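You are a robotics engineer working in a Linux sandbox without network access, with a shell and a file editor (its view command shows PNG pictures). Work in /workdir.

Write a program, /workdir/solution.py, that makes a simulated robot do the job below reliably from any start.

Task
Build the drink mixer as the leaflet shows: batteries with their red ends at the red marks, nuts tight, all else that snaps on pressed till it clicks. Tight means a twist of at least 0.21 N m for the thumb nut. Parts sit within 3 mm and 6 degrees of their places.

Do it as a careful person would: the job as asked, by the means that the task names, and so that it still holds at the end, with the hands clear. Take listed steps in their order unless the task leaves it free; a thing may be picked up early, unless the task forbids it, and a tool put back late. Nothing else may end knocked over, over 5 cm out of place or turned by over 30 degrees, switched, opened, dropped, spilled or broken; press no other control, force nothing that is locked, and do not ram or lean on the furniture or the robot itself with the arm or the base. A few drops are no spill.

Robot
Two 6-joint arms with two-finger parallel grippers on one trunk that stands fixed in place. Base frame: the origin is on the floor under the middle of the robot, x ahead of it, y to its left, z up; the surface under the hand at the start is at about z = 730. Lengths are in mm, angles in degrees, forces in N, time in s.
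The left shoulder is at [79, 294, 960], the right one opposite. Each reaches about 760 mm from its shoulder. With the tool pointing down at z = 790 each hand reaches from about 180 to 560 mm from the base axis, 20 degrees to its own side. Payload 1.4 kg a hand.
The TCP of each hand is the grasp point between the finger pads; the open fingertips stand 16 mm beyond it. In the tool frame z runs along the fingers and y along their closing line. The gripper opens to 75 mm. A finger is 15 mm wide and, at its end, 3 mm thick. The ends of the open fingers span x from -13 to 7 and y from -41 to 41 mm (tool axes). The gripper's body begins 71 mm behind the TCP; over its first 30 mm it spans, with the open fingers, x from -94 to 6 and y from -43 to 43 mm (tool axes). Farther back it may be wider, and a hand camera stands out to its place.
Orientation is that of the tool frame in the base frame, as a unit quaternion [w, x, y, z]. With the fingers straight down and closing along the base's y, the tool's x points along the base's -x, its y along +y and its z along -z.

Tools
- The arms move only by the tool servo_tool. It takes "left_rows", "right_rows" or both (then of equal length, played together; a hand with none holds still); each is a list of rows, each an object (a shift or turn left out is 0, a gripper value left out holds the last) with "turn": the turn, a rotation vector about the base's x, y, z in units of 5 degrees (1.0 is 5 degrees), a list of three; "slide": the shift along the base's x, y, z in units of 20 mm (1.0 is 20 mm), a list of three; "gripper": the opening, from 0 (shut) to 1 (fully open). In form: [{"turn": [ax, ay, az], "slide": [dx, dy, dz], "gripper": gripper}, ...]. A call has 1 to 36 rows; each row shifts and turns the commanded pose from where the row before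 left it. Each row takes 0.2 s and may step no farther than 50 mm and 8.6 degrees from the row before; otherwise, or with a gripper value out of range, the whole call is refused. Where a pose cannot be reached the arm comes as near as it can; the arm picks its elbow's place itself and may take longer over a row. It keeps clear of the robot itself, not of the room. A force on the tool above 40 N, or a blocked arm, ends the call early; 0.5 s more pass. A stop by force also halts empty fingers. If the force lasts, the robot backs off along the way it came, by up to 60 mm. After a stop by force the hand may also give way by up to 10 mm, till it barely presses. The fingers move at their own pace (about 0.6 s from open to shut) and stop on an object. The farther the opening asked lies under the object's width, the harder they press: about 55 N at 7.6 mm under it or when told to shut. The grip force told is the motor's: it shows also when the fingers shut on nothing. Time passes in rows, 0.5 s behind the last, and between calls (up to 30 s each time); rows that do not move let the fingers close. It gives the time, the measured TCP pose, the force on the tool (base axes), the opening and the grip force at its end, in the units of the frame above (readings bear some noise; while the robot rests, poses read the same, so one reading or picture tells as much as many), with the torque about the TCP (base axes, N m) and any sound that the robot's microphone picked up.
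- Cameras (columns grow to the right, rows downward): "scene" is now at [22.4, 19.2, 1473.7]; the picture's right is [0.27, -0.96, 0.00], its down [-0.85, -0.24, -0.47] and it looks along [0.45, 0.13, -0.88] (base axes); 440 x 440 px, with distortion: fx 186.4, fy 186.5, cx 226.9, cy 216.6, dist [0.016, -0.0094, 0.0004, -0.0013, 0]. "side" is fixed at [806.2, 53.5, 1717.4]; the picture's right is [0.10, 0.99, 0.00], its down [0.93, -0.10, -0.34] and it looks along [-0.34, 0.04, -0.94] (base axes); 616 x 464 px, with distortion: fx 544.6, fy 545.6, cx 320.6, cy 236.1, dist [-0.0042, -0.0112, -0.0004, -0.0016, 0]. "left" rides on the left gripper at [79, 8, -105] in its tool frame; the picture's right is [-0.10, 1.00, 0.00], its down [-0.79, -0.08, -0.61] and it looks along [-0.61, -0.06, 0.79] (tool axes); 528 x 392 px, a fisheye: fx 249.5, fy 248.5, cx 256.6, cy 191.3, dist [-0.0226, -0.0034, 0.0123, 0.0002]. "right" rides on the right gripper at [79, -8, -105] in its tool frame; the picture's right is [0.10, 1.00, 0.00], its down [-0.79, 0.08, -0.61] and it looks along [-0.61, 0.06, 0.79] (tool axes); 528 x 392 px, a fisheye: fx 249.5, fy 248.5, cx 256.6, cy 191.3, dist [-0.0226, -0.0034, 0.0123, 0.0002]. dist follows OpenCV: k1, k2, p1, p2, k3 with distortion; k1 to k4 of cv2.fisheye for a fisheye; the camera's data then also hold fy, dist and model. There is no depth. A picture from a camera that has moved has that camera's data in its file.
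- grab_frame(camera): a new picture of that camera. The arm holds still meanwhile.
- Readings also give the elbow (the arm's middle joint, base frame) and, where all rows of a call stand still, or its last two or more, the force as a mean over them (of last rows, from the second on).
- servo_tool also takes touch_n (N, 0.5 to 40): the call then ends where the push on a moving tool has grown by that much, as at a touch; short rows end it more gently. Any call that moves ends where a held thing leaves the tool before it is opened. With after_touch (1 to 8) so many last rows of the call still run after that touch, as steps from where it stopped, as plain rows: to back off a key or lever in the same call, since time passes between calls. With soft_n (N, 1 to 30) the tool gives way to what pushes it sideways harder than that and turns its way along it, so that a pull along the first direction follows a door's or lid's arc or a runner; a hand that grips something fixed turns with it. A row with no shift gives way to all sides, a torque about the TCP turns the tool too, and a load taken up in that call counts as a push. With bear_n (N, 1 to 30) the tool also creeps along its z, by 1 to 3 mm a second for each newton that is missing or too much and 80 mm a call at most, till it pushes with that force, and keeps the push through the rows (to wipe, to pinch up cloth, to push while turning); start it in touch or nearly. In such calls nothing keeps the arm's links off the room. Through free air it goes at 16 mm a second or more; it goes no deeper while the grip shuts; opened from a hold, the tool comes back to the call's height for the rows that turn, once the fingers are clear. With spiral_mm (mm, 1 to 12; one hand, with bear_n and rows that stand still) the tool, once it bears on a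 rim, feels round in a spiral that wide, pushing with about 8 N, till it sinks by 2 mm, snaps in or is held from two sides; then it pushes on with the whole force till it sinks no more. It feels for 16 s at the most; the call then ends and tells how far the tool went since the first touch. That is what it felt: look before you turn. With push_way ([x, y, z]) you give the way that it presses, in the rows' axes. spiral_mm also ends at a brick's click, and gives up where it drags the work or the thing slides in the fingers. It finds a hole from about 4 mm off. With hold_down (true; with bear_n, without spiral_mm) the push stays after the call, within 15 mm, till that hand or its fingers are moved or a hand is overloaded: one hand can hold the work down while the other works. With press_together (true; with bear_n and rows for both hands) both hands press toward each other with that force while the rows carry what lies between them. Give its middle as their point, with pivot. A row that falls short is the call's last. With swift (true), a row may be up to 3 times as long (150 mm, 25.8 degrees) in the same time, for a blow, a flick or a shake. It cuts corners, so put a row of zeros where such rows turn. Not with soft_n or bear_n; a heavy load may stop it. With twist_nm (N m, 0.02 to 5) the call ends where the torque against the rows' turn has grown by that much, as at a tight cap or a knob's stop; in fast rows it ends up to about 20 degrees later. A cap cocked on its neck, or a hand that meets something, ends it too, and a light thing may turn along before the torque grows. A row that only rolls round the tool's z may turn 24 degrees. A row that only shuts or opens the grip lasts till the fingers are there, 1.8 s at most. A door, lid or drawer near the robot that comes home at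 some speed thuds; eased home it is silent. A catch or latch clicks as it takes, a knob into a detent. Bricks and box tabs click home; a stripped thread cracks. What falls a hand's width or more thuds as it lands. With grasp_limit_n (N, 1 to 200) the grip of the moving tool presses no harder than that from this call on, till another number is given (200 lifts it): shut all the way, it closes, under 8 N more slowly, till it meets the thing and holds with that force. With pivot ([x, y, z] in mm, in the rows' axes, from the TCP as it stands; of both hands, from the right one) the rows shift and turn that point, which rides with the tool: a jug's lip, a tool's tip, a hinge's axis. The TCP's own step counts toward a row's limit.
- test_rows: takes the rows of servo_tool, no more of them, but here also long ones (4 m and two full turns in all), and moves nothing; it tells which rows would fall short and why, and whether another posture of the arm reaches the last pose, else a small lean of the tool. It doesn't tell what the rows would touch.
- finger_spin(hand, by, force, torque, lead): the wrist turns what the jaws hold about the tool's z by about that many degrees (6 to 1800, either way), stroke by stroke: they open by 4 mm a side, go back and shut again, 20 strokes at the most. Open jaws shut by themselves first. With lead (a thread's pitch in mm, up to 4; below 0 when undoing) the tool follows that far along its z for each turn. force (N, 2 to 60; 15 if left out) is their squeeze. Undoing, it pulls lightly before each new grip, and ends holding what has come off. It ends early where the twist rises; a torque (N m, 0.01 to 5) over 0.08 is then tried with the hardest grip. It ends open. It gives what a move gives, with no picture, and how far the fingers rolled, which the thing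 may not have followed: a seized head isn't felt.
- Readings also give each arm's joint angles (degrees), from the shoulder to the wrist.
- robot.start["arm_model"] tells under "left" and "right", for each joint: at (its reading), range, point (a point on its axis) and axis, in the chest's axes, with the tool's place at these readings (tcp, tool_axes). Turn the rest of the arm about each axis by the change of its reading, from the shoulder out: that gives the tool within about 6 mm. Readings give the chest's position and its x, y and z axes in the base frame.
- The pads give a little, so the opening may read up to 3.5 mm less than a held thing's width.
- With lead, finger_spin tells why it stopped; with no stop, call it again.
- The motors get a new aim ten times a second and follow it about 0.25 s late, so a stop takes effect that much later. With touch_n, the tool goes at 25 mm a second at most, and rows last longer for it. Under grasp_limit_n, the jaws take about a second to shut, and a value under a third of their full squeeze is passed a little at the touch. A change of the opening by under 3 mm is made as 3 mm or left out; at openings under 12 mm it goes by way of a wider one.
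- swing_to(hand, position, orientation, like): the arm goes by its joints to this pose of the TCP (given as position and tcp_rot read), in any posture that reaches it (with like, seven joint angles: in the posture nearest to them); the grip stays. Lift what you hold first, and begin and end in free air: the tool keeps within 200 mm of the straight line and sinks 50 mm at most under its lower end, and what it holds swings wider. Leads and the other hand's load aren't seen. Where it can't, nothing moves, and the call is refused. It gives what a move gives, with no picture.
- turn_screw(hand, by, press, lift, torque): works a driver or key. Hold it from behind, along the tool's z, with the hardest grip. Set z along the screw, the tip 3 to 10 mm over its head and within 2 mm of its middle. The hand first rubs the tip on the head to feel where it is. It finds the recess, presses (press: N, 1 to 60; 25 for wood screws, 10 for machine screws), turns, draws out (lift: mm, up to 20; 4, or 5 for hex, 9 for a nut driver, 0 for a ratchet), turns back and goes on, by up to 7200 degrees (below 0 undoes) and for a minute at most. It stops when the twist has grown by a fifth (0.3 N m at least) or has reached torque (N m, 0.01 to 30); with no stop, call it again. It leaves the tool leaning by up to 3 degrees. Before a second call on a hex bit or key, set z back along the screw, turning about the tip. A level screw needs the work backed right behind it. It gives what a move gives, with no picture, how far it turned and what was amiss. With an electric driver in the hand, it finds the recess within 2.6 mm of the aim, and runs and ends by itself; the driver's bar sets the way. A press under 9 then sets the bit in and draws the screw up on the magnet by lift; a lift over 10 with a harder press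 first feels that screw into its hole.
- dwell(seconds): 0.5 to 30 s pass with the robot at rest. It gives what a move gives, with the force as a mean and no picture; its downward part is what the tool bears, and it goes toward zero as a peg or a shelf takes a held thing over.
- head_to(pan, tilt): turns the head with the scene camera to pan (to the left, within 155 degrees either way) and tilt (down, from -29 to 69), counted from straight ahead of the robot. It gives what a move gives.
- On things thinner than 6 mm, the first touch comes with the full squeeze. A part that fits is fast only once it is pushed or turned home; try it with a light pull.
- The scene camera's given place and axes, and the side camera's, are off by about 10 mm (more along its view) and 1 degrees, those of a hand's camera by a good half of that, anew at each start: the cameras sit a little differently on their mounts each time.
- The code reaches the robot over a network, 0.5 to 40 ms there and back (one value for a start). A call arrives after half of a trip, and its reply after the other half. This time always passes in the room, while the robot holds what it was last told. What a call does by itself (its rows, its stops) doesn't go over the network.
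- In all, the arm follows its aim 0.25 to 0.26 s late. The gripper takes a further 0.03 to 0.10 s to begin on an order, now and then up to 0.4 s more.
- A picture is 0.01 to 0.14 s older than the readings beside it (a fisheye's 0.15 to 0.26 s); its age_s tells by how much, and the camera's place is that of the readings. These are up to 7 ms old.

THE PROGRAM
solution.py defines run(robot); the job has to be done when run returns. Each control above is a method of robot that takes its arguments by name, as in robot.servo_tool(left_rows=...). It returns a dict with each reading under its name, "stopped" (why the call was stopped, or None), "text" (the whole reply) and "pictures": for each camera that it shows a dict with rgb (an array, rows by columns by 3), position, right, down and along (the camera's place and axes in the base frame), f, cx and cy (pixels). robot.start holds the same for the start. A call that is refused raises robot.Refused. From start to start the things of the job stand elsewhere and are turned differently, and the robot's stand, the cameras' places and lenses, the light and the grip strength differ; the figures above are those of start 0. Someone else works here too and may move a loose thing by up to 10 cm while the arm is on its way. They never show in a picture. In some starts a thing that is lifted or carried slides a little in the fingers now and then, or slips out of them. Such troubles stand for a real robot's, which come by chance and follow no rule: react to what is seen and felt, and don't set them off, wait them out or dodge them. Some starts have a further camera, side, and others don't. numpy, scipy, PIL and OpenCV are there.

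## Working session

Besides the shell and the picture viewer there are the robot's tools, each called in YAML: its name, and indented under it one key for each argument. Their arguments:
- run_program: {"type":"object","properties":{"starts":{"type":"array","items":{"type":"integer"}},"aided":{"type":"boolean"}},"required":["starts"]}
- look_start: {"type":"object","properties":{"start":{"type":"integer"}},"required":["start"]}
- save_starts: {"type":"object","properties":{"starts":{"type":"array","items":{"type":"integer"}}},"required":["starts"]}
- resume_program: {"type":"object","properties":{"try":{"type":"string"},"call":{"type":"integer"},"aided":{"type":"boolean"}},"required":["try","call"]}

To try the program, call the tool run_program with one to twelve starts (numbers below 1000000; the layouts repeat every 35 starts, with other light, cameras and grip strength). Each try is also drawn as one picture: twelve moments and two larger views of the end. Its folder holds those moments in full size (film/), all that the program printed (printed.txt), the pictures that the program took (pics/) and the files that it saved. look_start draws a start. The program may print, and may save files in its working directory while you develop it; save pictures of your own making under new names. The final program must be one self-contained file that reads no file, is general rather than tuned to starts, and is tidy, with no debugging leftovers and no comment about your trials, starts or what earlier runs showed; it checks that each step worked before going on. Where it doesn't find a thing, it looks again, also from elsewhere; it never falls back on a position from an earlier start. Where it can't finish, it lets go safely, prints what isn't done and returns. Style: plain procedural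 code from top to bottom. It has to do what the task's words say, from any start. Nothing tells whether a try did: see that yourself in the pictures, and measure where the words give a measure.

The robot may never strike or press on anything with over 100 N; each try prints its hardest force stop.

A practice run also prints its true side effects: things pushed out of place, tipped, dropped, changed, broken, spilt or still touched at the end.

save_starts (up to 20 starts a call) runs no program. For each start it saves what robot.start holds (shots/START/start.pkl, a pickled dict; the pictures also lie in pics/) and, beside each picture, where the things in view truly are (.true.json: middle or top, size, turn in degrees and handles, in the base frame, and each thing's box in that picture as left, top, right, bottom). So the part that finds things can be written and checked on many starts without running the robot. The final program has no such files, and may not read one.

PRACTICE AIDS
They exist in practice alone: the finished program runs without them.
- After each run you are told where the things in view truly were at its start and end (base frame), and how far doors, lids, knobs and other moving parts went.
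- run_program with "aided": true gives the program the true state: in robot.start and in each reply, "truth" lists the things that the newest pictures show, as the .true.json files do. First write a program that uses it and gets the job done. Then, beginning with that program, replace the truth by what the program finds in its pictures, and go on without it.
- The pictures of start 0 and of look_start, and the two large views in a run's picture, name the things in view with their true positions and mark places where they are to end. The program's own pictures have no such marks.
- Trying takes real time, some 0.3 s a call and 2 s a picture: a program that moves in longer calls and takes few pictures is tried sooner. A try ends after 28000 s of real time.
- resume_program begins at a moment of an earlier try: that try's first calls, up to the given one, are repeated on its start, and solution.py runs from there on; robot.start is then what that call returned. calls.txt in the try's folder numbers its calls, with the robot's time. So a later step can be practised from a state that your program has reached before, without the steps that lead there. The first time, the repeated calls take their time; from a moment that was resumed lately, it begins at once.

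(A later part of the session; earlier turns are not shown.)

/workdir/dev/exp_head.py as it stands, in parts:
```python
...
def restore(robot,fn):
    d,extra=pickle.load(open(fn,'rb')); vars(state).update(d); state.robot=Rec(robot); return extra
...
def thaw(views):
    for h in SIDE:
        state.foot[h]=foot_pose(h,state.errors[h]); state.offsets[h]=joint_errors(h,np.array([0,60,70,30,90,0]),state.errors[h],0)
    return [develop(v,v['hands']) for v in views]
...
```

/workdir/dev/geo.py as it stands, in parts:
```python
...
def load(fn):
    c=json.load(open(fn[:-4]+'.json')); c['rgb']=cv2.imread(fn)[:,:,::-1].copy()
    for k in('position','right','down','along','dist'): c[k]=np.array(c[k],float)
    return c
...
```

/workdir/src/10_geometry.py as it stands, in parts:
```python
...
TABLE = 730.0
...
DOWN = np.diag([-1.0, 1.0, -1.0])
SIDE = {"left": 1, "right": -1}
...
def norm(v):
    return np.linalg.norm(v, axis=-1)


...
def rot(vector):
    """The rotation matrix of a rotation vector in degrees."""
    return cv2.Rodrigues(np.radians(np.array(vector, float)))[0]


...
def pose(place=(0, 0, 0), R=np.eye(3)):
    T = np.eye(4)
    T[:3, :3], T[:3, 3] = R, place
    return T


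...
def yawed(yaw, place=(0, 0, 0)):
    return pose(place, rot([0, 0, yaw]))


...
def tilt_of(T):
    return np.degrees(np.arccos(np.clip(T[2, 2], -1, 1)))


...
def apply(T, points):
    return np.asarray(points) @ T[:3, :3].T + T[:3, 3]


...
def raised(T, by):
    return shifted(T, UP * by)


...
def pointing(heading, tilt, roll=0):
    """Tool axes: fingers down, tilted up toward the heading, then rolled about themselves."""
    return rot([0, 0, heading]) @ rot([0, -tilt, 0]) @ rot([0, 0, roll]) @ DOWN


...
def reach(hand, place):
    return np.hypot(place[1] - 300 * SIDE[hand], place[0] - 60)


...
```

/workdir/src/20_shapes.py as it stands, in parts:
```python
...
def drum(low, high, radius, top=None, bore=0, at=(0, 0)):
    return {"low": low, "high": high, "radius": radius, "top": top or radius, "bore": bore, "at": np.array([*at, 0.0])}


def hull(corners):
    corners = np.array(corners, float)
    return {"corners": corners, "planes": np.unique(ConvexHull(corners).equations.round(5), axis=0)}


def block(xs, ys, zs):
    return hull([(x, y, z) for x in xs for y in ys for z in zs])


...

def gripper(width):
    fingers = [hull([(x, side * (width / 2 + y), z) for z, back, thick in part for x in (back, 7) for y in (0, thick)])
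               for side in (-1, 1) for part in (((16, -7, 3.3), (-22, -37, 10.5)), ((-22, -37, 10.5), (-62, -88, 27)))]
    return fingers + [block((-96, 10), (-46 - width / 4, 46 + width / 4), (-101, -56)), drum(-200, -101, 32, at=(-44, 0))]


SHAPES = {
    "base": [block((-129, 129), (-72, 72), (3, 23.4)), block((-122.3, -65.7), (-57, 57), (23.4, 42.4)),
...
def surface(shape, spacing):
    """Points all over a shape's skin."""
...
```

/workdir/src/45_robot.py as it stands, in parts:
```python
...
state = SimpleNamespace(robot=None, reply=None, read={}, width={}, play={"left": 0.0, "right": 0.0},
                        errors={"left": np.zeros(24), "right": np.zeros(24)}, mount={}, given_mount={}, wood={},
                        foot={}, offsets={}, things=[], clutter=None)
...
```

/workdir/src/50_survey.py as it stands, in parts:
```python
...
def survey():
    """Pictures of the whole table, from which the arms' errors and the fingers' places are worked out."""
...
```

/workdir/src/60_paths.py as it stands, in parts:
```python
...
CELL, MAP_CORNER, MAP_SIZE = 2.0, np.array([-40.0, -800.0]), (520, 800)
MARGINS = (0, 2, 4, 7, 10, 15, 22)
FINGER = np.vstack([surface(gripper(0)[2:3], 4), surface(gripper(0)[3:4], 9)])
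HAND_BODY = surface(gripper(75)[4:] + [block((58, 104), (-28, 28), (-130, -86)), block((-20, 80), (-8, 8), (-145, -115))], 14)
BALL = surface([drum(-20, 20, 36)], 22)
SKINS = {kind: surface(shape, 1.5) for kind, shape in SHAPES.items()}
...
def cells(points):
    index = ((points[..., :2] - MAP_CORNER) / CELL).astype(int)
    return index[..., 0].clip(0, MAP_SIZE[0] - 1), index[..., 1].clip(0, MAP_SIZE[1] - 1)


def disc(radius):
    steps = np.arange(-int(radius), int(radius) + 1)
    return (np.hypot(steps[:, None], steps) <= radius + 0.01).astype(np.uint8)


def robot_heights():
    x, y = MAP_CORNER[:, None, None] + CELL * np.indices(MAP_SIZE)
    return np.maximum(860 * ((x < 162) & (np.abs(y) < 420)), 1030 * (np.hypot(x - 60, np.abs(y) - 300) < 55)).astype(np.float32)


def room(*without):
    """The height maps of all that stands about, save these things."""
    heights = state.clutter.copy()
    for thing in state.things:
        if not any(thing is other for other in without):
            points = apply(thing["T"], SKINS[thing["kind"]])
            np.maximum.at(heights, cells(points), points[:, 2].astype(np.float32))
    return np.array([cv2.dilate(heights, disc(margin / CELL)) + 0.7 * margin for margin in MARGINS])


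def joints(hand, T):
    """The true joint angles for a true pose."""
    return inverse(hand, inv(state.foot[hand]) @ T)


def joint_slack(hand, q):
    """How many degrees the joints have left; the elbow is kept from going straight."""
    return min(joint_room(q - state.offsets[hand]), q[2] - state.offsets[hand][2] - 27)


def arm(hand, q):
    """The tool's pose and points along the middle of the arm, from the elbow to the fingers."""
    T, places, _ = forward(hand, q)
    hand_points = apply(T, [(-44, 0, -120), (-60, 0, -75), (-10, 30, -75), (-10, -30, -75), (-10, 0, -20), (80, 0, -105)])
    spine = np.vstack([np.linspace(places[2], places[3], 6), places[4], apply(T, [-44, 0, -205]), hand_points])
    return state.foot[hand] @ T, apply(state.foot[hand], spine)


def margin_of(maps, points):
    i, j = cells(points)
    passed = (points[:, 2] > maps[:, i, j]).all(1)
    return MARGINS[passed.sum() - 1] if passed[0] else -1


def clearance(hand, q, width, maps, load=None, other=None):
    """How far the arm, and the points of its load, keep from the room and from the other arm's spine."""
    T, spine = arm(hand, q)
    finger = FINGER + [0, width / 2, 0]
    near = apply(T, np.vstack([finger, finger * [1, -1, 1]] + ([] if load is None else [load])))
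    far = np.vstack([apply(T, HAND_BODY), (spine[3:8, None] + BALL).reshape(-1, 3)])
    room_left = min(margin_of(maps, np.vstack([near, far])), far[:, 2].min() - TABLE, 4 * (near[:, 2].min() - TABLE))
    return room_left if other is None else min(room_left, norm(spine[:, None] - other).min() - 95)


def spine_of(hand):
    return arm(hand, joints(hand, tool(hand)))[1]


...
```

View /workdir/v/a.png

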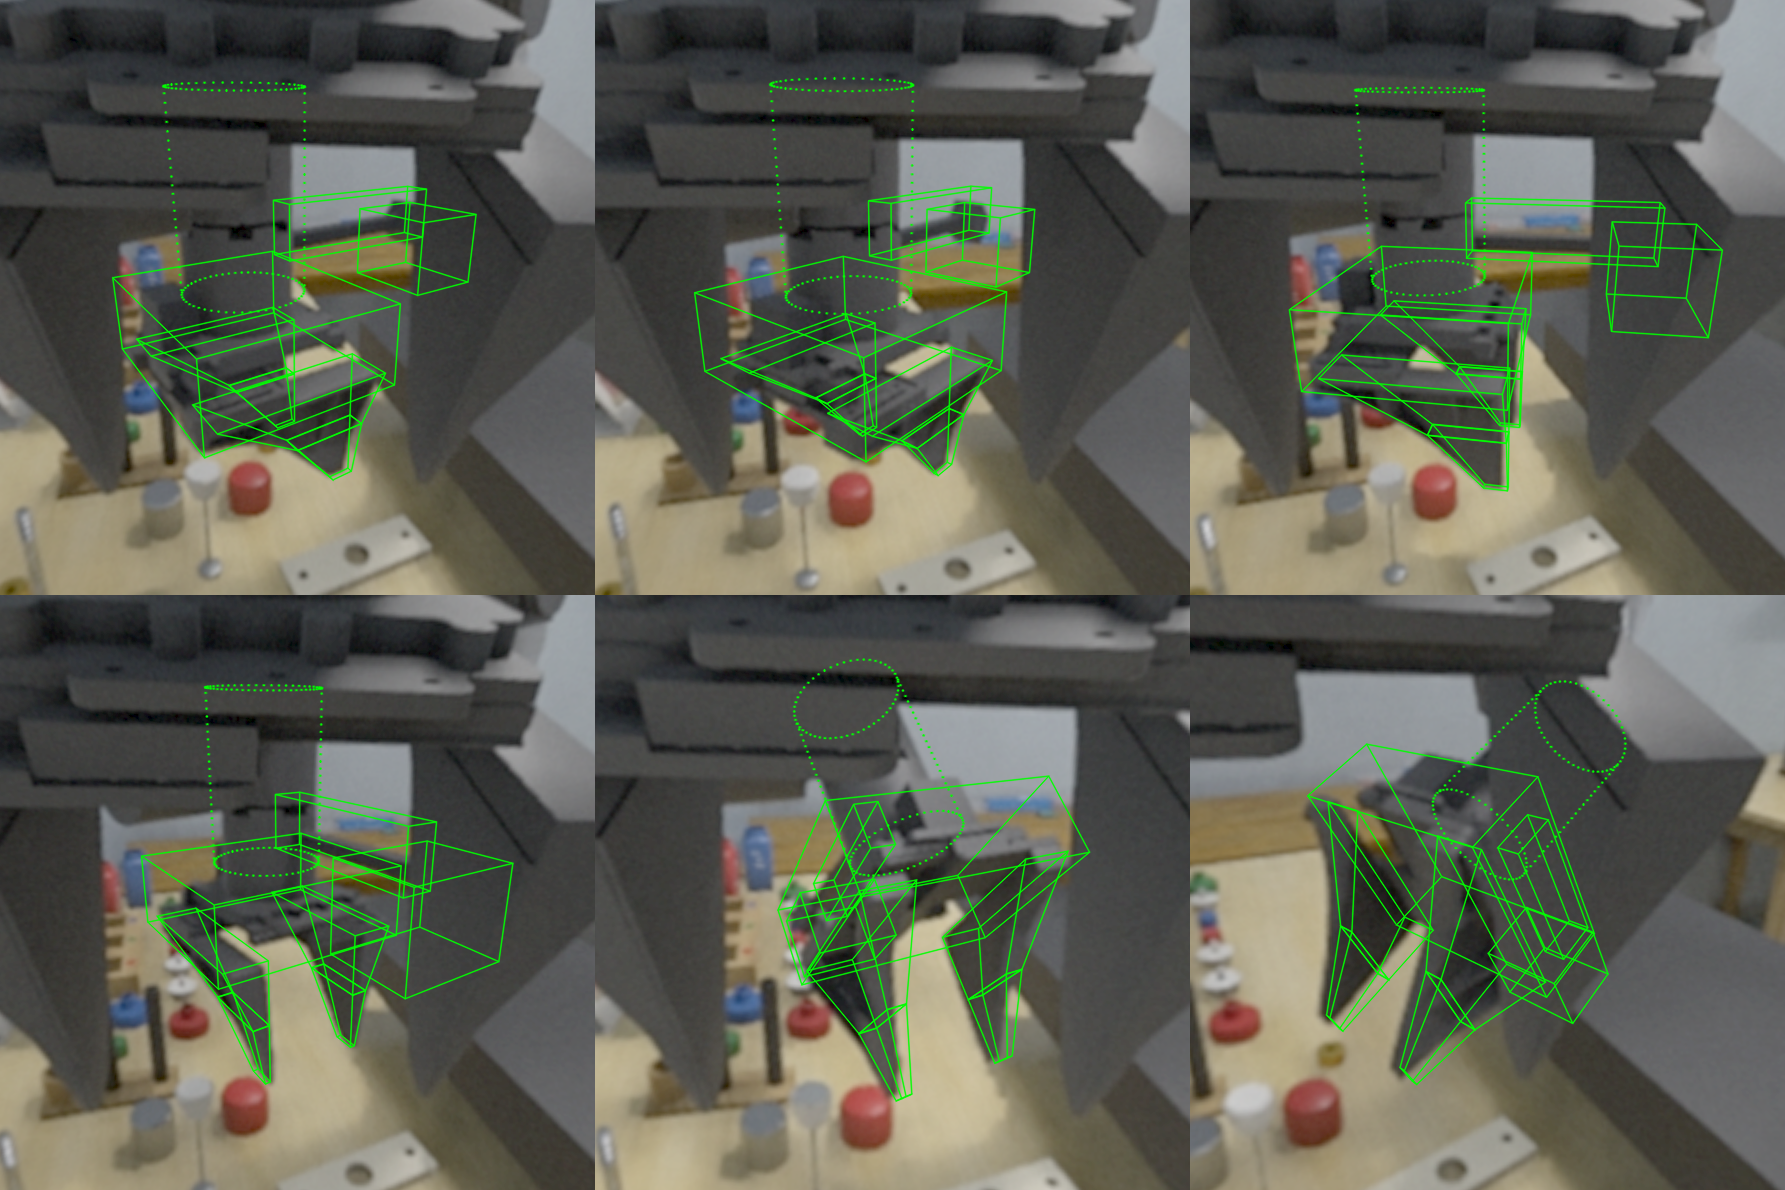

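```bash
cd /workdir; python3 - <<'EOF'
s=open('src/20_shapes.py').read()
a=s.index('def gripper(width)'); b=s.index('SHAPES = {')
s=s[:a]+'''def finger(side, width):
    sections = ((16, -7, 3.3), (0, -19, 5.5), (-22, -38, 11), (-58, -86, 25.5), (-71, -92, 25.5))
    return [hull([(x, side * (width / 2 + y), z) for z, back, thick in pair for x in (back, 7) for y in (0, thick)])
            for pair in zip(sections, sections[1:])]


PALM = [block((-94, 8), (-44, 44), (-101, -60)), drum(-200, -101, 31, at=(-44, 0))]
CAMERA = [block((68, 100), (-24, 24), (-130, -96)), block((-15, 70), (-11, 11), (-128, -112))]


def gripper(width):
    return finger(1, width) + finger(-1, width) + PALM


'''+s[b:]
open('src/20_shapes.py','w').write(s)
s=open('src/60_paths.py').read()
a=s.index('FINGER = '); b=s.index('BALL = ')
s=s[:a]+'''TIP = surface(finger(1, 0)[:1], 4)
FINGER = surface(finger(1, 0)[1:], 9)
FINGER = FINGER[FINGER[:, 2] < -6]
HAND_BODY = surface(PALM + CAMERA, 14)
'''+s[b:]
a=s.index('def room('); b=s.index('def joints(')
s=s[:a]+'''def room(*without, gap_at=None):
    """The height maps of all that stands about, save these things and the post that a part goes over."""
    heights = state.clutter.copy()
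    for thing in state.things:
        if not any(thing is other for other in without):
            points = apply(thing["T"], SKINS[thing["kind"]])
            if gap_at is not None:
                points = points[(norm(points[:, :2] - gap_at[:2]) > 6) | (points[:, 2] < gap_at[2])]
            np.maximum.at(heights, cells(points), points[:, 2].astype(np.float32))
    return np.array([cv2.dilate(heights, disc(margin / CELL)) + 0.7 * margin for margin in MARGINS])


'''+s[b:]
a=s.index('def clearance('); b=s.index('def spine_of')
s=s[:a]+'''def clearances(hand, q, width, maps):
    """How far the fingertips, and how far the rest of the arm, keep from the room."""
    T, spine = arm(hand, q)
    tips, fingers = (apply(T, np.vstack([half + [0, width / 2, 0], half * [1, -1, 1] - [0, width / 2, 0]])) for half in (TIP, FINGER))
    rest = np.vstack([fingers, apply(T, HAND_BODY), (spine[3:8, None] + BALL).reshape(-1, 3)])
    return margin_of(maps, tips) if tips[:, 2].min() > TABLE else -1, min(margin_of(maps, rest), 2 * (rest[:, 2].min() - TABLE))


def clearance(hand, q, width, maps, load, other):
    """How far the arm, and the points of its load, keep from the room and from the other arm's spine."""
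    T, spine = arm(hand, q)
    ends = apply(T, np.vstack([[0, 0, 16]] + ([] if load is None else [load])))
    return min(*clearances(hand, q, width, maps), margin_of(maps, ends), ends[:, 2].min() - TABLE, norm(spine[:, None] - other).min() - 95)


'''+s[b:]
open('src/60_paths.py','w').write(s)
EOF
cat > src/65_holds.py <<'EOF'
# ---------------------------------------------------------------- ways to hold the parts

ANY_TURN = range(0, 360, 15)
LEANS = (0, 10, -10, 20, -20, 30, -30, 40, -40)
TILTS = (0, 10, 20, 28, 35, 42, 48)


def hold(point, width, depth, tilt, heading=0, frame=np.eye(3)):
    """A way to hold a part: the tool's pose in the part's frame, with the fingers reaching so deep past the point."""
    R = pointing(0, tilt)
    outline = np.array([(6, 0, -60), (6, 0, 16), (-7, 0, 16), (-19, 0, 0), (-38, 0, -22)]) @ R.T
    level = outline[:, 2].min() + depth
    cuts = [a + (b - a) * (level - a[2]) / (b[2] - a[2]) for a, b in zip(outline, outline[1:]) if (a[2] - level) * (b[2] - level) < 0]
    pinch = (cuts[0] + cuts[-1]) / 2 @ R
    R = frame @ pointing(heading, tilt)
    return {"G": pose(point - R @ pinch, R), "pinch": pinch, "width": width, "tilt": tilt}


HOLDS = {
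    "base": [hold((-94, y, 37), 56.6, 7, tilt, 90) for y in (-30, 0, 30) for tilt in TILTS],
    "battery": [hold((0, 0, z), 14, 5, tilt, 0, rot([0, -90, 0])) for z in (-8, 0) for tilt in (-32, -22, -10, 0, 10, 22, 32, 42)],
    "knob": [hold((0, 0, 8), 20.8, 5, tilt) for tilt in (-20, -10, *TILTS)],
    "cover": [hold((0, 0, 14), 11.2, 5, tilt, 90) for tilt in (-20, -10, *TILTS)],
    "dish": [hold((0, y, 9), 3, 3.5, tilt) for y in (-28.9, 28.9) for tilt in TILTS],
    "beaker": [hold((0, 0, 82), 55, 6, tilt) for tilt in (*TILTS, 55, 65, 75)],
    "sleeve": [hold((0, 0, z), 17.4, 12, tilt) for z in (75, 95) for tilt in (*TILTS, 55, 65)],
    "bridge": [hold((x, 0, 7), 43.6, 5, tilt) for x in (-30, 0, 30) for tilt in (-20, -10, *TILTS)],
    "ring": [hold((0, 0, 4.5), 21.2, 3.5, tilt) for tilt in TILTS],
    "nut": [hold((0, 0, 8), 27.2, 5, tilt) for tilt in TILTS],
    "whisk": [hold((0, 0, 106), 29.8, 4, tilt) for tilt in (*TILTS, 55, 65, 75)],
    "motor": [hold((0, 0, 28), 39.6, 8, tilt) for tilt in (*TILTS, 55)],
    "cap": [hold((0, 0, 20), 48.4, 8, tilt) for tilt in (*TILTS, 53)],
}
TURNS = {"base": (0,), "battery": LEANS, "cover": (0, 180), "bridge": (0, 180)}
PICK_LIFT = {"sleeve": 75, "motor": 35, "cap": 35}
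ROOM_TO_OPEN = 14


def ease(hand, T, width, maps, lift):
    """How comfortably the hand comes straight down to this pose; below 0 if it cannot."""
    if reach(hand, T[:3, 3]) > 790:
        return -1
    postures = [joints(hand, raised(T, up)) for up in (0, lift)]
    slack = min(joint_slack(hand, q) for q in postures)
    if slack < 2:
        return -1
    postures += [joints(hand, raised(T, up)) for up in np.arange(20, lift - 10, 25)]
    tips, rest = np.min([clearances(hand, q, width, maps) for q in postures], 0)
    if tips < 0 or rest < 2:
        return -1
    return 10 + min(rest, 15) + 0.8 * min(tips, 7) + 0.6 * min(slack, 16) - 0.1 * tilt_of(T @ pose(R=DOWN)) - 12 * abs(T[2, 1])


def ways_to(kind, T, maps, lift, spare, among=None):
    """For each hand and hold that can take a part at this pose: the ease, and the best turn about the part's axis."""
    ways = {}
    for hand, n in among or [(hand, n) for hand in SIDE for n in range(len(HOLDS[kind]))]:
        grip = HOLDS[kind][n]
        best = max((ease(hand, T @ yawed(turn) @ grip["G"], min(grip["width"] + spare, 75), maps, lift), turn)
                   for turn in TURNS.get(kind, ANY_TURN))
        if best[0] >= 0:
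            ways[hand, n] = best
    return ways
EOF
cat > /tmp/a.py <<'EOF'
exec(open('/workdir/dev/m1.py').read()); exec(open('/workdir/dev/exp_head.py').read())
class R: start=None; Refused=None
views=thaw(restore(R,'runs/008_start2/survey.pkl')['views'])
state.things=pickle.load(open('dev/things2.pkl','rb')); state.clutter=robot_heights(); B=thing('base')['T']
print(len(TIP),len(FINGER),len(HAND_BODY)); print([h['pinch'] for h in HOLDS['nut']]); print(thing('battery')['T'])
def show(w): return ' '.join('%s%d:%d(%d)'%(h[0],n,e,t) for (h,n),(e,t) in w.items())
lie=rot([0,90,0])
for kind,n,T,lift,sp in [('battery',n,B@pose([-94,y,30.6],lie),30,4) for n,y in enumerate((42,14,-14,-42))]+[('knob',0,B@pose([-34,-49.6,24]),20,6),('cover',0,B@pose([-94,0,40]),20,10),('dish',0,B@pose([42,0,23.4]),20,8),('beaker',0,B@pose([42,0,26]),25,6),('sleeve',0,B@pose([-12,0,23.4]),155,8)]:
    t=time.time(); th=thing(kind,n); 
    if kind=='battery': th['T']=th['T']
    a=ways_to(kind,th['T'],room(th),PICK_LIFT.get(kind,30),14); b=ways_to(kind,T,room(th,gap_at=T[:3,3]),lift,sp)
    print(kind,n,'%.1fs'%(time.time()-t),'\n  pick',show(a),'\n  place',show(b))
EOF
python3 /tmp/a.py
```

```text
115 366 558
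[array([-2.4,  0. , 11. ]), array([-1.4,  0. , 12.2]), array([-0.7,  0. , 13.1]), array([ 0.7,  0. , 13.2]), array([ 1.6,  0. , 12.9]), array([ 2.3,  0. , 12.6]), array([ 2.6,  0. , 12.3])]
[[ -0.    0.8  -0.6 239.5]
 [ -0.   -0.6  -0.8 231.9]
 [ -1.   -0.    0.  736.6]
 [  0.    0.    0.    1. ]]
battery 0 0.4s 
  pick l5:25(0) l13:24(0) 
  place 
battery 1 0.6s 
  pick l0:36(0) l1:29(0) l8:36(0) l9:32(0) r0:32(0) r1:29(0) r8:31(0) r9:32(0) 
  place 
battery 2 0.6s 
  pick l0:31(0) l1:37(0) l2:39(0) l8:31(0) l9:37(0) l10:39(0) l11:27(0) r0:26(0) r1:37(0) r2:39(0) r8:24(0) r9:37(0) r10:39(0) r11:27(0) 
  place 
battery 3 0.4s 
  pick l0:32(0) l1:38(0) l2:39(0) l3:40(0) l4:39(0) l5:36(0) l6:30(0) l8:29(0) l9:33(0) l10:39(0) l11:40(0) l12:39(0) l13:37(0) l14:31(0) 
  place 
knob 0 0.8s 
  pick l0:38(225) l1:39(240) l2:40(240) l3:39(45) l4:38(30) l5:37(30) l6:36(255) l7:35(255) l8:27(285) r0:38(75) r1:39(300) r2:40(60) r3:39(60) r4:38(60) r5:37(60) r6:36(60) r7:36(60) r8:30(90) 
  place l0:35(300) l1:36(315) l2:32(300) l3:25(150) l4:24(345) l5:23(345) l6:29(75) l7:28(75) l8:33(105) r0:22(240) r1:23(210) r2:32(210) r3:28(210) r4:24(150) r5:23(150) r6:29(75) r7:28(75) r8:33(105)
cover 0 0.1s 
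  pick l0:38(0) l1:39(0) l2:40(0) l3:39(0) l4:38(0) l5:37(0) l6:36(0) l7:35(0) l8:35(0) 
  place l2:39(0) l3:39(0) l4:38(0) l5:37(0) l6:36(0) l7:36(0) l8:35(0) r5:33(0) r6:36(0) r7:36(0) r8:35(0)
dish 0 0.8s 
  pick l0:38(105) l1:30(45) l2:38(270) l3:37(285) l4:36(285) l5:36(285) l6:35(285) l7:40(90) l8:39(330) l9:38(300) l10:37(285) l11:36(285) l12:36(285) l13:35(285) 
  place l0:19(300) l4:20(30) l5:25(45) l6:29(45) l13:24(120) r4:20(30) r5:25(45) r6:29(45) r12:17(135) r13:24(120)
beaker 0 0.6s 
  pick l0:40(240) l1:38(345) l2:38(270) l3:37(270) l4:36(270) l5:35(270) l6:35(270) l7:34(270) l8:33(270) l9:32(0) r7:34(45) r8:28(15) r9:26(0) 
  place l3:26(15) l4:23(0) l5:23(90) l6:22(90) l7:23(90) l8:25(90) l9:27(90) r0:29(0) r2:38(180) r3:29(180) r4:23(165) r5:23(90) r6:22(90) r7:23(90) r8:25(90) r9:27(90)
sleeve 0 1.7s 
  pick r0:32(270) r1:34(0) r2:38(0) r3:37(30) r4:36(30) r5:35(45) r6:35(60) r7:34(60) r8:33(60) r9:35(285) r10:39(15) r11:38(90) r12:37(75) r13:36(75) r14:35(75) r15:35(75) r16:34(60) r17:33(60) 
  place l3:37(45) l4:36(75) l5:36(75) l6:35(75) l7:34(75) l8:33(75) l12:30(45) l13:36(75) l14:36(75) l15:35(75) l16:34(75) l17:33(75) r3:32(120) r4:36(90) r5:36(75) r6:35(75) r7:34(75) r8:33(75) r13:36(105) r14:36(90) r15:35(75) r16:34(75) r17:33(75)
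```

```bash
cd /workdir && ls -la . src dev && wc -l src/*.py
```

```text
.:
total 92
drwxr-xr-x 10 agent agent  4096 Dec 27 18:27 .
drwxr-xr-x 22 root  root   4096 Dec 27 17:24 ..
drwxr-xr-x  2 agent agent  4096 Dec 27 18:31 __pycache__
drwxr-xr-x  2 agent agent  4096 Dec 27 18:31 dev
-rwxr-xr-x  1 agent agent   178 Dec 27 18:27 mk.sh
drwxr-xr-x  2 agent agent  4096 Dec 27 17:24 pics
drwxr-xr-x 12 agent agent  4096 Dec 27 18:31 runs
drwxr-xr-x 37 agent agent  4096 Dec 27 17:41 shots
-rw-r--r--  1 agent agent 41481 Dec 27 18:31 solution.py
drwxr-xr-x  2 agent agent  4096 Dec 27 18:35 src
drwxr-xr-x  3 agent agent  4096 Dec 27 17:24 start0
drwxr-xr-x  2 agent agent  4096 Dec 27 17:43 v

dev:
total 982964
drwxr-xr-x  2 agent agent      4096 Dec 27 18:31 .
drwxr-xr-x 10 agent agent      4096 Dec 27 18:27 ..
-rw-r--r--  1 agent agent      1588 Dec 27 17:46 e1.py
-rw-r--r--  1 agent agent      2383 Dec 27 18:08 e2.py
-rw-r--r--  1 agent agent      1558 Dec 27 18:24 e3.py
-rw-r--r--  1 agent agent       293 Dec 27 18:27 e4.py
-rw-r--r--  1 agent agent      1916 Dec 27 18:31 e5.py
-rw-r--r--  1 agent agent      1558 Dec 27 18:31 exp_head.py
-rw-r--r--  1 agent agent      2474 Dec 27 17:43 geo.py
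-rw-r--r--  1 agent agent      2214 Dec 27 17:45 kin.py
-rw-r--r--  1 agent agent       917 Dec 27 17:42 layouts.py
-rw-r--r--  1 agent agent      1520 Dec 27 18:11 lib.py
-rw-r--r--  1 agent agent      4804 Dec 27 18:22 m1.py
-rwxr-xr-x  1 agent agent       105 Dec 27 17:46 mk.sh
-rw-r--r--  1 agent agent      2300 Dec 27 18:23 poses2.pkl
-rw-r--r--  1 agent agent      5537 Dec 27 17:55 sfm.py
-rw-r--r--  1 agent agent  51122470 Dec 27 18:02 sfm5.pkl
-rw-r--r--  1 agent agent      1016 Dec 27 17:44 t1.py
-rw-r--r--  1 agent agent      1135 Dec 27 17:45 t2.py
-rw-r--r--  1 agent agent       295 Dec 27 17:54 t3.py
-rw-r--r--  1 agent agent      1677 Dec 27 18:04 t4.py
-rw-r--r--  1 agent agent      1315 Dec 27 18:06 t5.py
-rw-r--r--  1 agent agent       538 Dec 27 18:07 t6.py
-rw-r--r--  1 agent agent      1796 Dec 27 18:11 t7.py
-rw-r--r--  1 agent agent      1427 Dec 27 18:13 t8.py
-rw-r--r--  1 agent agent      1585 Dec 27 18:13 t9.py
-rw-r--r--  1 agent agent      3434 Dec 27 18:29 things2.pkl
-rw-r--r--  1 agent agent       404 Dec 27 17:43 tops.py
-rw-r--r--  1 agent agent 227263393 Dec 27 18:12 v6.pkl
-rw-r--r--  1 agent agent 364011624 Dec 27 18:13 v6b.pkl
-rw-r--r--  1 agent agent 364014131 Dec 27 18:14 v6c.pkl

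src:
total 64
drwxr-xr-x  2 agent agent 4096 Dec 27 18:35 .
drwxr-xr-x 10 agent agent 4096 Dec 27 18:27 ..
-rw-r--r--  1 agent agent  246 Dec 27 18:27 00_head.py
-rw-r--r--  1 agent agent 5144 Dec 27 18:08 10_geometry.py
-rw-r--r--  1 agent agent 6789 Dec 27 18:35 20_shapes.py
-rw-r--r--  1 agent agent 8149 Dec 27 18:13 30_calibrate.py
-rw-r--r--  1 agent agent 4616 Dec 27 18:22 40_fit.py
-rw-r--r--  1 agent agent 3817 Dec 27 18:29 45_robot.py
-rw-r--r--  1 agent agent 3076 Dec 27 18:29 50_survey.py
-rw-r--r--  1 agent agent 6824 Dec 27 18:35 60_paths.py
-rw-r--r--  1 agent agent 3363 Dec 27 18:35 65_holds.py
   11 src/00_head.py
  154 src/10_geometry.py
  128 src/20_shapes.py
  144 src/30_calibrate.py
   84 src/40_fit.py
   94 src/45_robot.py
   56 src/50_survey.py
  146 src/60_paths.py
   63 src/65_holds.py
  880 total
```

```bash
cd /workdir && cat src/00_head.py src/10_geometry.py src/20_shapes.py
```

```text
"""Builds the drink mixer as its leaflet shows."""
import math
from types import SimpleNamespace

import cv2
import numpy as np
from scipy import ndimage, sparse
from scipy.spatial import ConvexHull
from scipy.spatial.transform import Rotation


# ---------------------------------------------------------------- geometry

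TABLE = 730.0
UP = np.array([0.0, 0.0, 1.0])
DOWN = np.diag([-1.0, 1.0, -1.0])
SIDE = {"left": 1, "right": -1}
OTHER = {"left": "right", "right": "left"}
JOINT_LOW = np.array([-148.0, -88, 22, -88, 2, -118])
JOINT_HIGH = np.array([173.0, 118, 175, 88, 178, 118])
UPPER_ARM, FOREARM = 264.0, np.hypot(245, 60)


def norm(v):
    return np.linalg.norm(v, axis=-1)


def unit(v):
    return v / (norm(v)[..., None] + 1e-12)


def wrap(angle, period=360):
    return (angle + period / 2) % period - period / 2


def rot(vector):
    """The rotation matrix of a rotation vector in degrees."""
    return cv2.Rodrigues(np.radians(np.array(vector, float)))[0]


def rotvec(R):
    return np.degrees(cv2.Rodrigues(np.ascontiguousarray(R[:3, :3]))[0].ravel())


def pose(place=(0, 0, 0), R=np.eye(3)):
    T = np.eye(4)
    T[:3, :3], T[:3, 3] = R, place
    return T


def step_pose(six):
    return pose(six[:3], rot(six[3:]))


def yawed(yaw, place=(0, 0, 0)):
    return pose(place, rot([0, 0, yaw]))


def yaw_of(T):
    return np.degrees(np.arctan2(T[1, 0], T[0, 0]))


def tilt_of(T):
    return np.degrees(np.arccos(np.clip(T[2, 2], -1, 1)))


def inv(T):
    return pose(-T[:3, :3].T @ T[:3, 3], T[:3, :3].T)


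def apply(T, points):
    return np.asarray(points) @ T[:3, :3].T + T[:3, 3]


def shifted(T, by):
    return pose(T[:3, 3] + by, T[:3, :3])


def raised(T, by):
    return shifted(T, UP * by)


def gap(A, B):
    """The shift and the turn, in base axes, that lead from pose A to pose B."""
    return B[:3, 3] - A[:3, 3], rotvec(B[:3, :3] @ A[:3, :3].T)


def between(A, B, share):
    shift, turn = gap(A, B)
    return pose(A[:3, 3] + shift * share, rot(turn * share) @ A[:3, :3])


def pointing(heading, tilt, roll=0):
    """Tool axes: fingers down, tilted up toward the heading, then rolled about themselves."""
    return rot([0, 0, heading]) @ rot([0, -tilt, 0]) @ rot([0, 0, roll]) @ DOWN


def bearing(hand, place):
    """The heading from a hand's shoulder to a place."""
    return np.degrees(np.arctan2(place[1] - 300 * SIDE[hand], place[0] - 60))


def reach(hand, place):
    return np.hypot(place[1] - 300 * SIDE[hand], place[0] - 60)


def forward(hand, q):
    """The tool's pose at these joint angles, and each joint's place and axis."""
    s = SIDE[hand]
    T = pose([60, 300 * s, 960])
    links = ([0, 0, 0], [20, 0, 0], [0, 0, 264], [245, 0, 60], [0, 0, -74], [0, 0, 0])
    axes = np.array([[0, 0, -s], [0, 1, 0], [0, 1, 0], [0, 1, 0], [s, 0, 0], [0, 0, s]], float)
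    places, directions = [], []
    for link, axis, angle in zip(links, axes, q - np.array([0, 0, 90, 90, 90, 0])):
        T = T @ pose(link, rot(axis * angle))
        places.append(T[:3, 3])
        directions.append(T[:3, :3] @ axis)
    return T @ pose([-44, 0, -166.3], DOWN), np.array(places), np.array(directions)


def inverse(hand, T):
    """The joint angles for a tool pose; beyond its reach the arm comes out straight."""
    s = SIDE[hand]
    wrist = T[:3, 3] - T[:3, :3] @ [44, 0, 166.3] - [60, 300 * s, 960]
    heading = math.atan2(wrist[1], wrist[0])
    M = rot([0, 0, -math.degrees(heading)]) @ T[:3, :3] @ DOWN
    pitch, sway, roll = math.atan2(M[0, 2], M[2, 2]), math.asin(max(-1, min(1, -M[1, 2]))), math.atan2(M[1, 0], M[1, 1])
    out = math.hypot(wrist[0], wrist[1]) + 74 * math.sin(pitch) - 20
    up = wrist[2] + 74 * math.cos(pitch)
    bend = math.acos(max(-1, min(1, (out ** 2 + up ** 2 - UPPER_ARM ** 2 - FOREARM ** 2) / (2 * UPPER_ARM * FOREARM))))
    shoulder = math.atan2(out, up) - math.atan2(FOREARM * math.sin(bend), UPPER_ARM + FOREARM * math.cos(bend))
    elbow = bend + math.atan2(60, 245)
    return np.degrees([-s * heading, shoulder, elbow, pitch + math.pi - shoulder - elbow, math.pi / 2 + s * sway, s * roll])


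def joint_room(q):
    return min((q - JOINT_LOW).min(), (JOINT_HIGH - q).min())


def project(view, points):
    """The pixels at which a hand camera sees these points."""
    p = (np.asarray(points) - view["T"][:3, 3]) @ view["T"][:3, :3]
    r = np.hypot(p[..., 0], p[..., 1]) + 1e-9
    angle = np.arctan2(r, p[..., 2])
    a2, k = np.minimum(angle * angle, 2.0), view["dist"]
    scale = angle * (1 + a2 * (k[0] + a2 * (k[1] + a2 * (k[2] + a2 * k[3])))) / r
    return p[..., :2] * scale[..., None] * view["focal"] + view["centre"]


def lens_rays(view, pixels):
    """The directions, in the camera's axes, in which these pixels look."""
    p = (np.asarray(pixels, float) - view["centre"]) / view["focal"]
    r = norm(p) + 1e-9
    angle, k = r, view["dist"]
    for _ in range(6):
        a2 = angle * angle
        angle = r / (1 + a2 * (k[0] + a2 * (k[1] + a2 * (k[2] + a2 * k[3]))))
    return np.concatenate([p * (np.sin(angle) / r)[..., None], np.cos(angle)[..., None]], -1)


def sample(image, pixels):
    flat = np.asarray(pixels, np.float32).reshape(-1, 2)
    grid = np.resize(flat, (len(flat) // 1024 + 1, 1024, 2))
    values = cv2.remap(image, grid, None, cv2.INTER_LINEAR)
    return values.reshape(-1, *image.shape[2:])[:len(flat)].reshape(*pixels.shape[:-1], *image.shape[2:])
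# ---------------------------------------------------------------- shapes
# A shape is a list of pieces: upright drums, which may taper and have a bore, and convex blocks.

def drum(low, high, radius, top=None, bore=0, at=(0, 0)):
    return {"low": low, "high": high, "radius": radius, "top": top or radius, "bore": bore, "at": np.array([*at, 0.0])}


def hull(corners):
    corners = np.array(corners, float)
    return {"corners": corners, "planes": np.unique(ConvexHull(corners).equations.round(5), axis=0)}


def block(xs, ys, zs):
    return hull([(x, y, z) for x in xs for y in ys for z in zs])


def circle(radius, z, count):
    angles = 2 * np.pi * (np.arange(count) + 0.5) / count
    return np.c_[radius * np.cos(angles), radius * np.sin(angles), np.full(count, z)]


def line(start, end, spacing):
    """Points along a straight edge, clear of its ends, each with the edge's direction."""
    count = int(np.clip(norm(end - start) / spacing, 2, 24))
    return np.c_[start + np.outer((np.arange(count) + 0.7) / (count + 0.4), end - start), np.tile(unit(end - start), (count, 1))]


def edges(shape, eye):
    """Points and directions along the rims, flanks and edges that a shape may show to this eye."""
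    found = []
    for piece in shape:
        if "planes" in piece:
            found += [line(piece["corners"][k], piece["corners"][k + bit], 4) for k in range(8) for bit in (1, 2, 4) if not k & bit]
            continue
        for radius, z in ((piece["radius"], piece["low"]), (piece["top"], piece["high"]), (piece["bore"], piece["high"])):
            if radius > 3:
                rim = circle(radius, z, int(12 + radius * 1.3))
                found.append(np.c_[rim + piece["at"], unit(np.cross(UP, rim))])
        toward, slope = eye - piece["at"], (piece["top"] - piece["radius"]) / (piece["high"] - piece["low"])
        opening = (piece["radius"] + slope * (toward[2] - piece["low"])) / (norm(toward[:2]) + 1e-6)
        if abs(opening) < 0.9 and piece["high"] - piece["low"] > 3:
            for angle in math.atan2(toward[1], toward[0]) + np.array([-1, 1]) * math.acos(opening):
                out = np.array([math.cos(angle), math.sin(angle), 0])
                found.append(line(piece["at"] + out * piece["radius"] + UP * piece["low"],
                                  piece["at"] + out * piece["top"] + UP * piece["high"], 2.5))
    return np.vstack(found)


def hides(shape, points, eye, grown):
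    """Which of these points the shape, grown by so much, hides from the eye."""
    hidden, way = np.zeros(len(points), bool), eye - points + 1e-7
    for piece in shape:
        if "planes" in piece:
            normals = piece["planes"][:, :3]
            rate = way @ normals.T
            crossing = (grown - piece["planes"][:, 3] - points @ normals.T) / rate
            hidden |= np.where(rate < 0, crossing, 0).max(1).clip(0) < np.where(rate > 0, crossing, 1).min(1).clip(None, 1)
            continue
        p = points - piece["at"]
        first, last = np.sort((np.array([[piece["low"] - grown], [piece["high"] + grown]]) - p[:, 2]) / way[:, 2], 0).clip(0, 1)
        slope = (piece["top"] - piece["radius"]) / (piece["high"] - piece["low"])
        radius, rate = piece["radius"] + grown + slope * (p[:, 2] - piece["low"]), slope * way[:, 2]
        nearest = (radius * rate - (p[:, :2] * way[:, :2]).sum(1)) / np.maximum((way[:, :2] ** 2).sum(1) - rate ** 2, 1e-6)
        shares = np.array([first, last, nearest.clip(first, last)])
        off = norm(p[:, :2] + shares[..., None] * way[:, :2])
        hidden |= (first < last) & (off < radius + rate * shares).any(0) & (off.max(0) > piece["bore"] - grown)
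    return hidden


def finger_tips(hand, width):
    """The ends of both fingers as a hand's camera sees them; one is thicker, mirrored between the hands."""
    tips = []
    for side, front, thick in ((SIDE[hand], 4, 6.2), (-SIDE[hand], 7, 4.2)):
        tips.append(hull([(x, side * (width / 2 + outer * (thick - 0.18 * z)), z) for z, back in ((15.5, -6.5), (-10, -26.5))
                          for outer in (0, 1) for x in (back, front if outer else 6)]))
    return tips


def finger(side, width):
    sections = ((16, -7, 3.3), (0, -19, 5.5), (-22, -38, 11), (-58, -86, 25.5), (-71, -92, 25.5))
    return [hull([(x, side * (width / 2 + y), z) for z, back, thick in pair for x in (back, 7) for y in (0, thick)])
            for pair in zip(sections, sections[1:])]


PALM = [block((-94, 8), (-44, 44), (-101, -60)), drum(-200, -101, 31, at=(-44, 0))]
CAMERA = [block((68, 100), (-24, 24), (-130, -96)), block((-15, 70), (-11, 11), (-128, -112))]


def gripper(width):
    return finger(1, width) + finger(-1, width) + PALM


SHAPES = {
    "base": [block((-129, 129), (-72, 72), (3, 23.4)), block((-122.3, -65.7), (-57, 57), (23.4, 42.4)),
             drum(23.4, 169.3, 3.8, at=(-12, 0)), drum(23.4, 169.3, 3.8, at=(96, 0)),
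             drum(23.4, 32, 2.9, at=(-34, -49.6)), drum(23.4, 27.2, 34.7, bore=32.5, at=(42, 0))],
    "battery": [drum(-25, 24, 7)],
    "knob": [drum(0, 11, 10.4), drum(11, 16.6, 10.4, 8.6)],
    "cover": [block((-32.2, 32.2), (-61, 61), (0, 6.8)), block((-5.6, 5.6), (-21.2, 21.2), (6.8, 19.3))],
    "dish": [drum(0.8, 11.5, 30.3, bore=27.5)],
    "beaker": [drum(1, 89.8, 26.3, 27.6)],
    "sleeve": [drum(0.5, 113, 8.7, bore=4.3)],
    "bridge": [block((-67.7, 67.7), (-21.8, 21.8), (0, 12.3)), drum(12.2, 12.3, 12.5),
               drum(12.2, 12.3, 4.6, at=(-54, 0)), drum(12.2, 12.3, 4.6, at=(54, 0))],
    "ring": [drum(0.2, 7.5, 10.6, bore=4.4)],
    "nut": [drum(0.8, 13.5, 13.6, bore=4)],
    "whisk": [drum(1, 6.5, 10.5), drum(6.5, 90.7, 2), drum(90.7, 100.2, 11.4), drum(100.2, 110.6, 14.9)],
    "motor": [drum(0, 40.2, 19.8)],
    "cap": [drum(0, 28, 24.2), drum(28, 36.2, 24.2, 21)],
}


def surface(shape, spacing):
    """Points all over a shape's skin."""
    points = []
    for piece in shape:
        if "planes" in piece:
            for a, b, c in piece["corners"][ConvexHull(piece["corners"]).simplices]:
                count = math.ceil(max(norm(b - a), norm(c - a), norm(c - b)) / spacing)
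                i, j = np.triu_indices(count + 1)
                points.append(a + (np.outer(i, b - a) + np.outer(count - j, c - a)) / count)
            continue
        outline = np.array([(0, piece["low"]), (piece["radius"], piece["low"]), (piece["top"], piece["high"]), (0, piece["high"])])
        for start, end in zip(outline, outline[1:]):
            for radius, z in np.linspace(start, end, math.ceil(norm(end - start) / spacing) + 1):
                points.append(circle(radius, z, math.ceil(6.3 * radius / spacing) + 1) + piece["at"])
    points = np.vstack(points)
    return points[np.unique(np.round(points / (0.7 * spacing)), axis=0, return_index=True)[1]]
```

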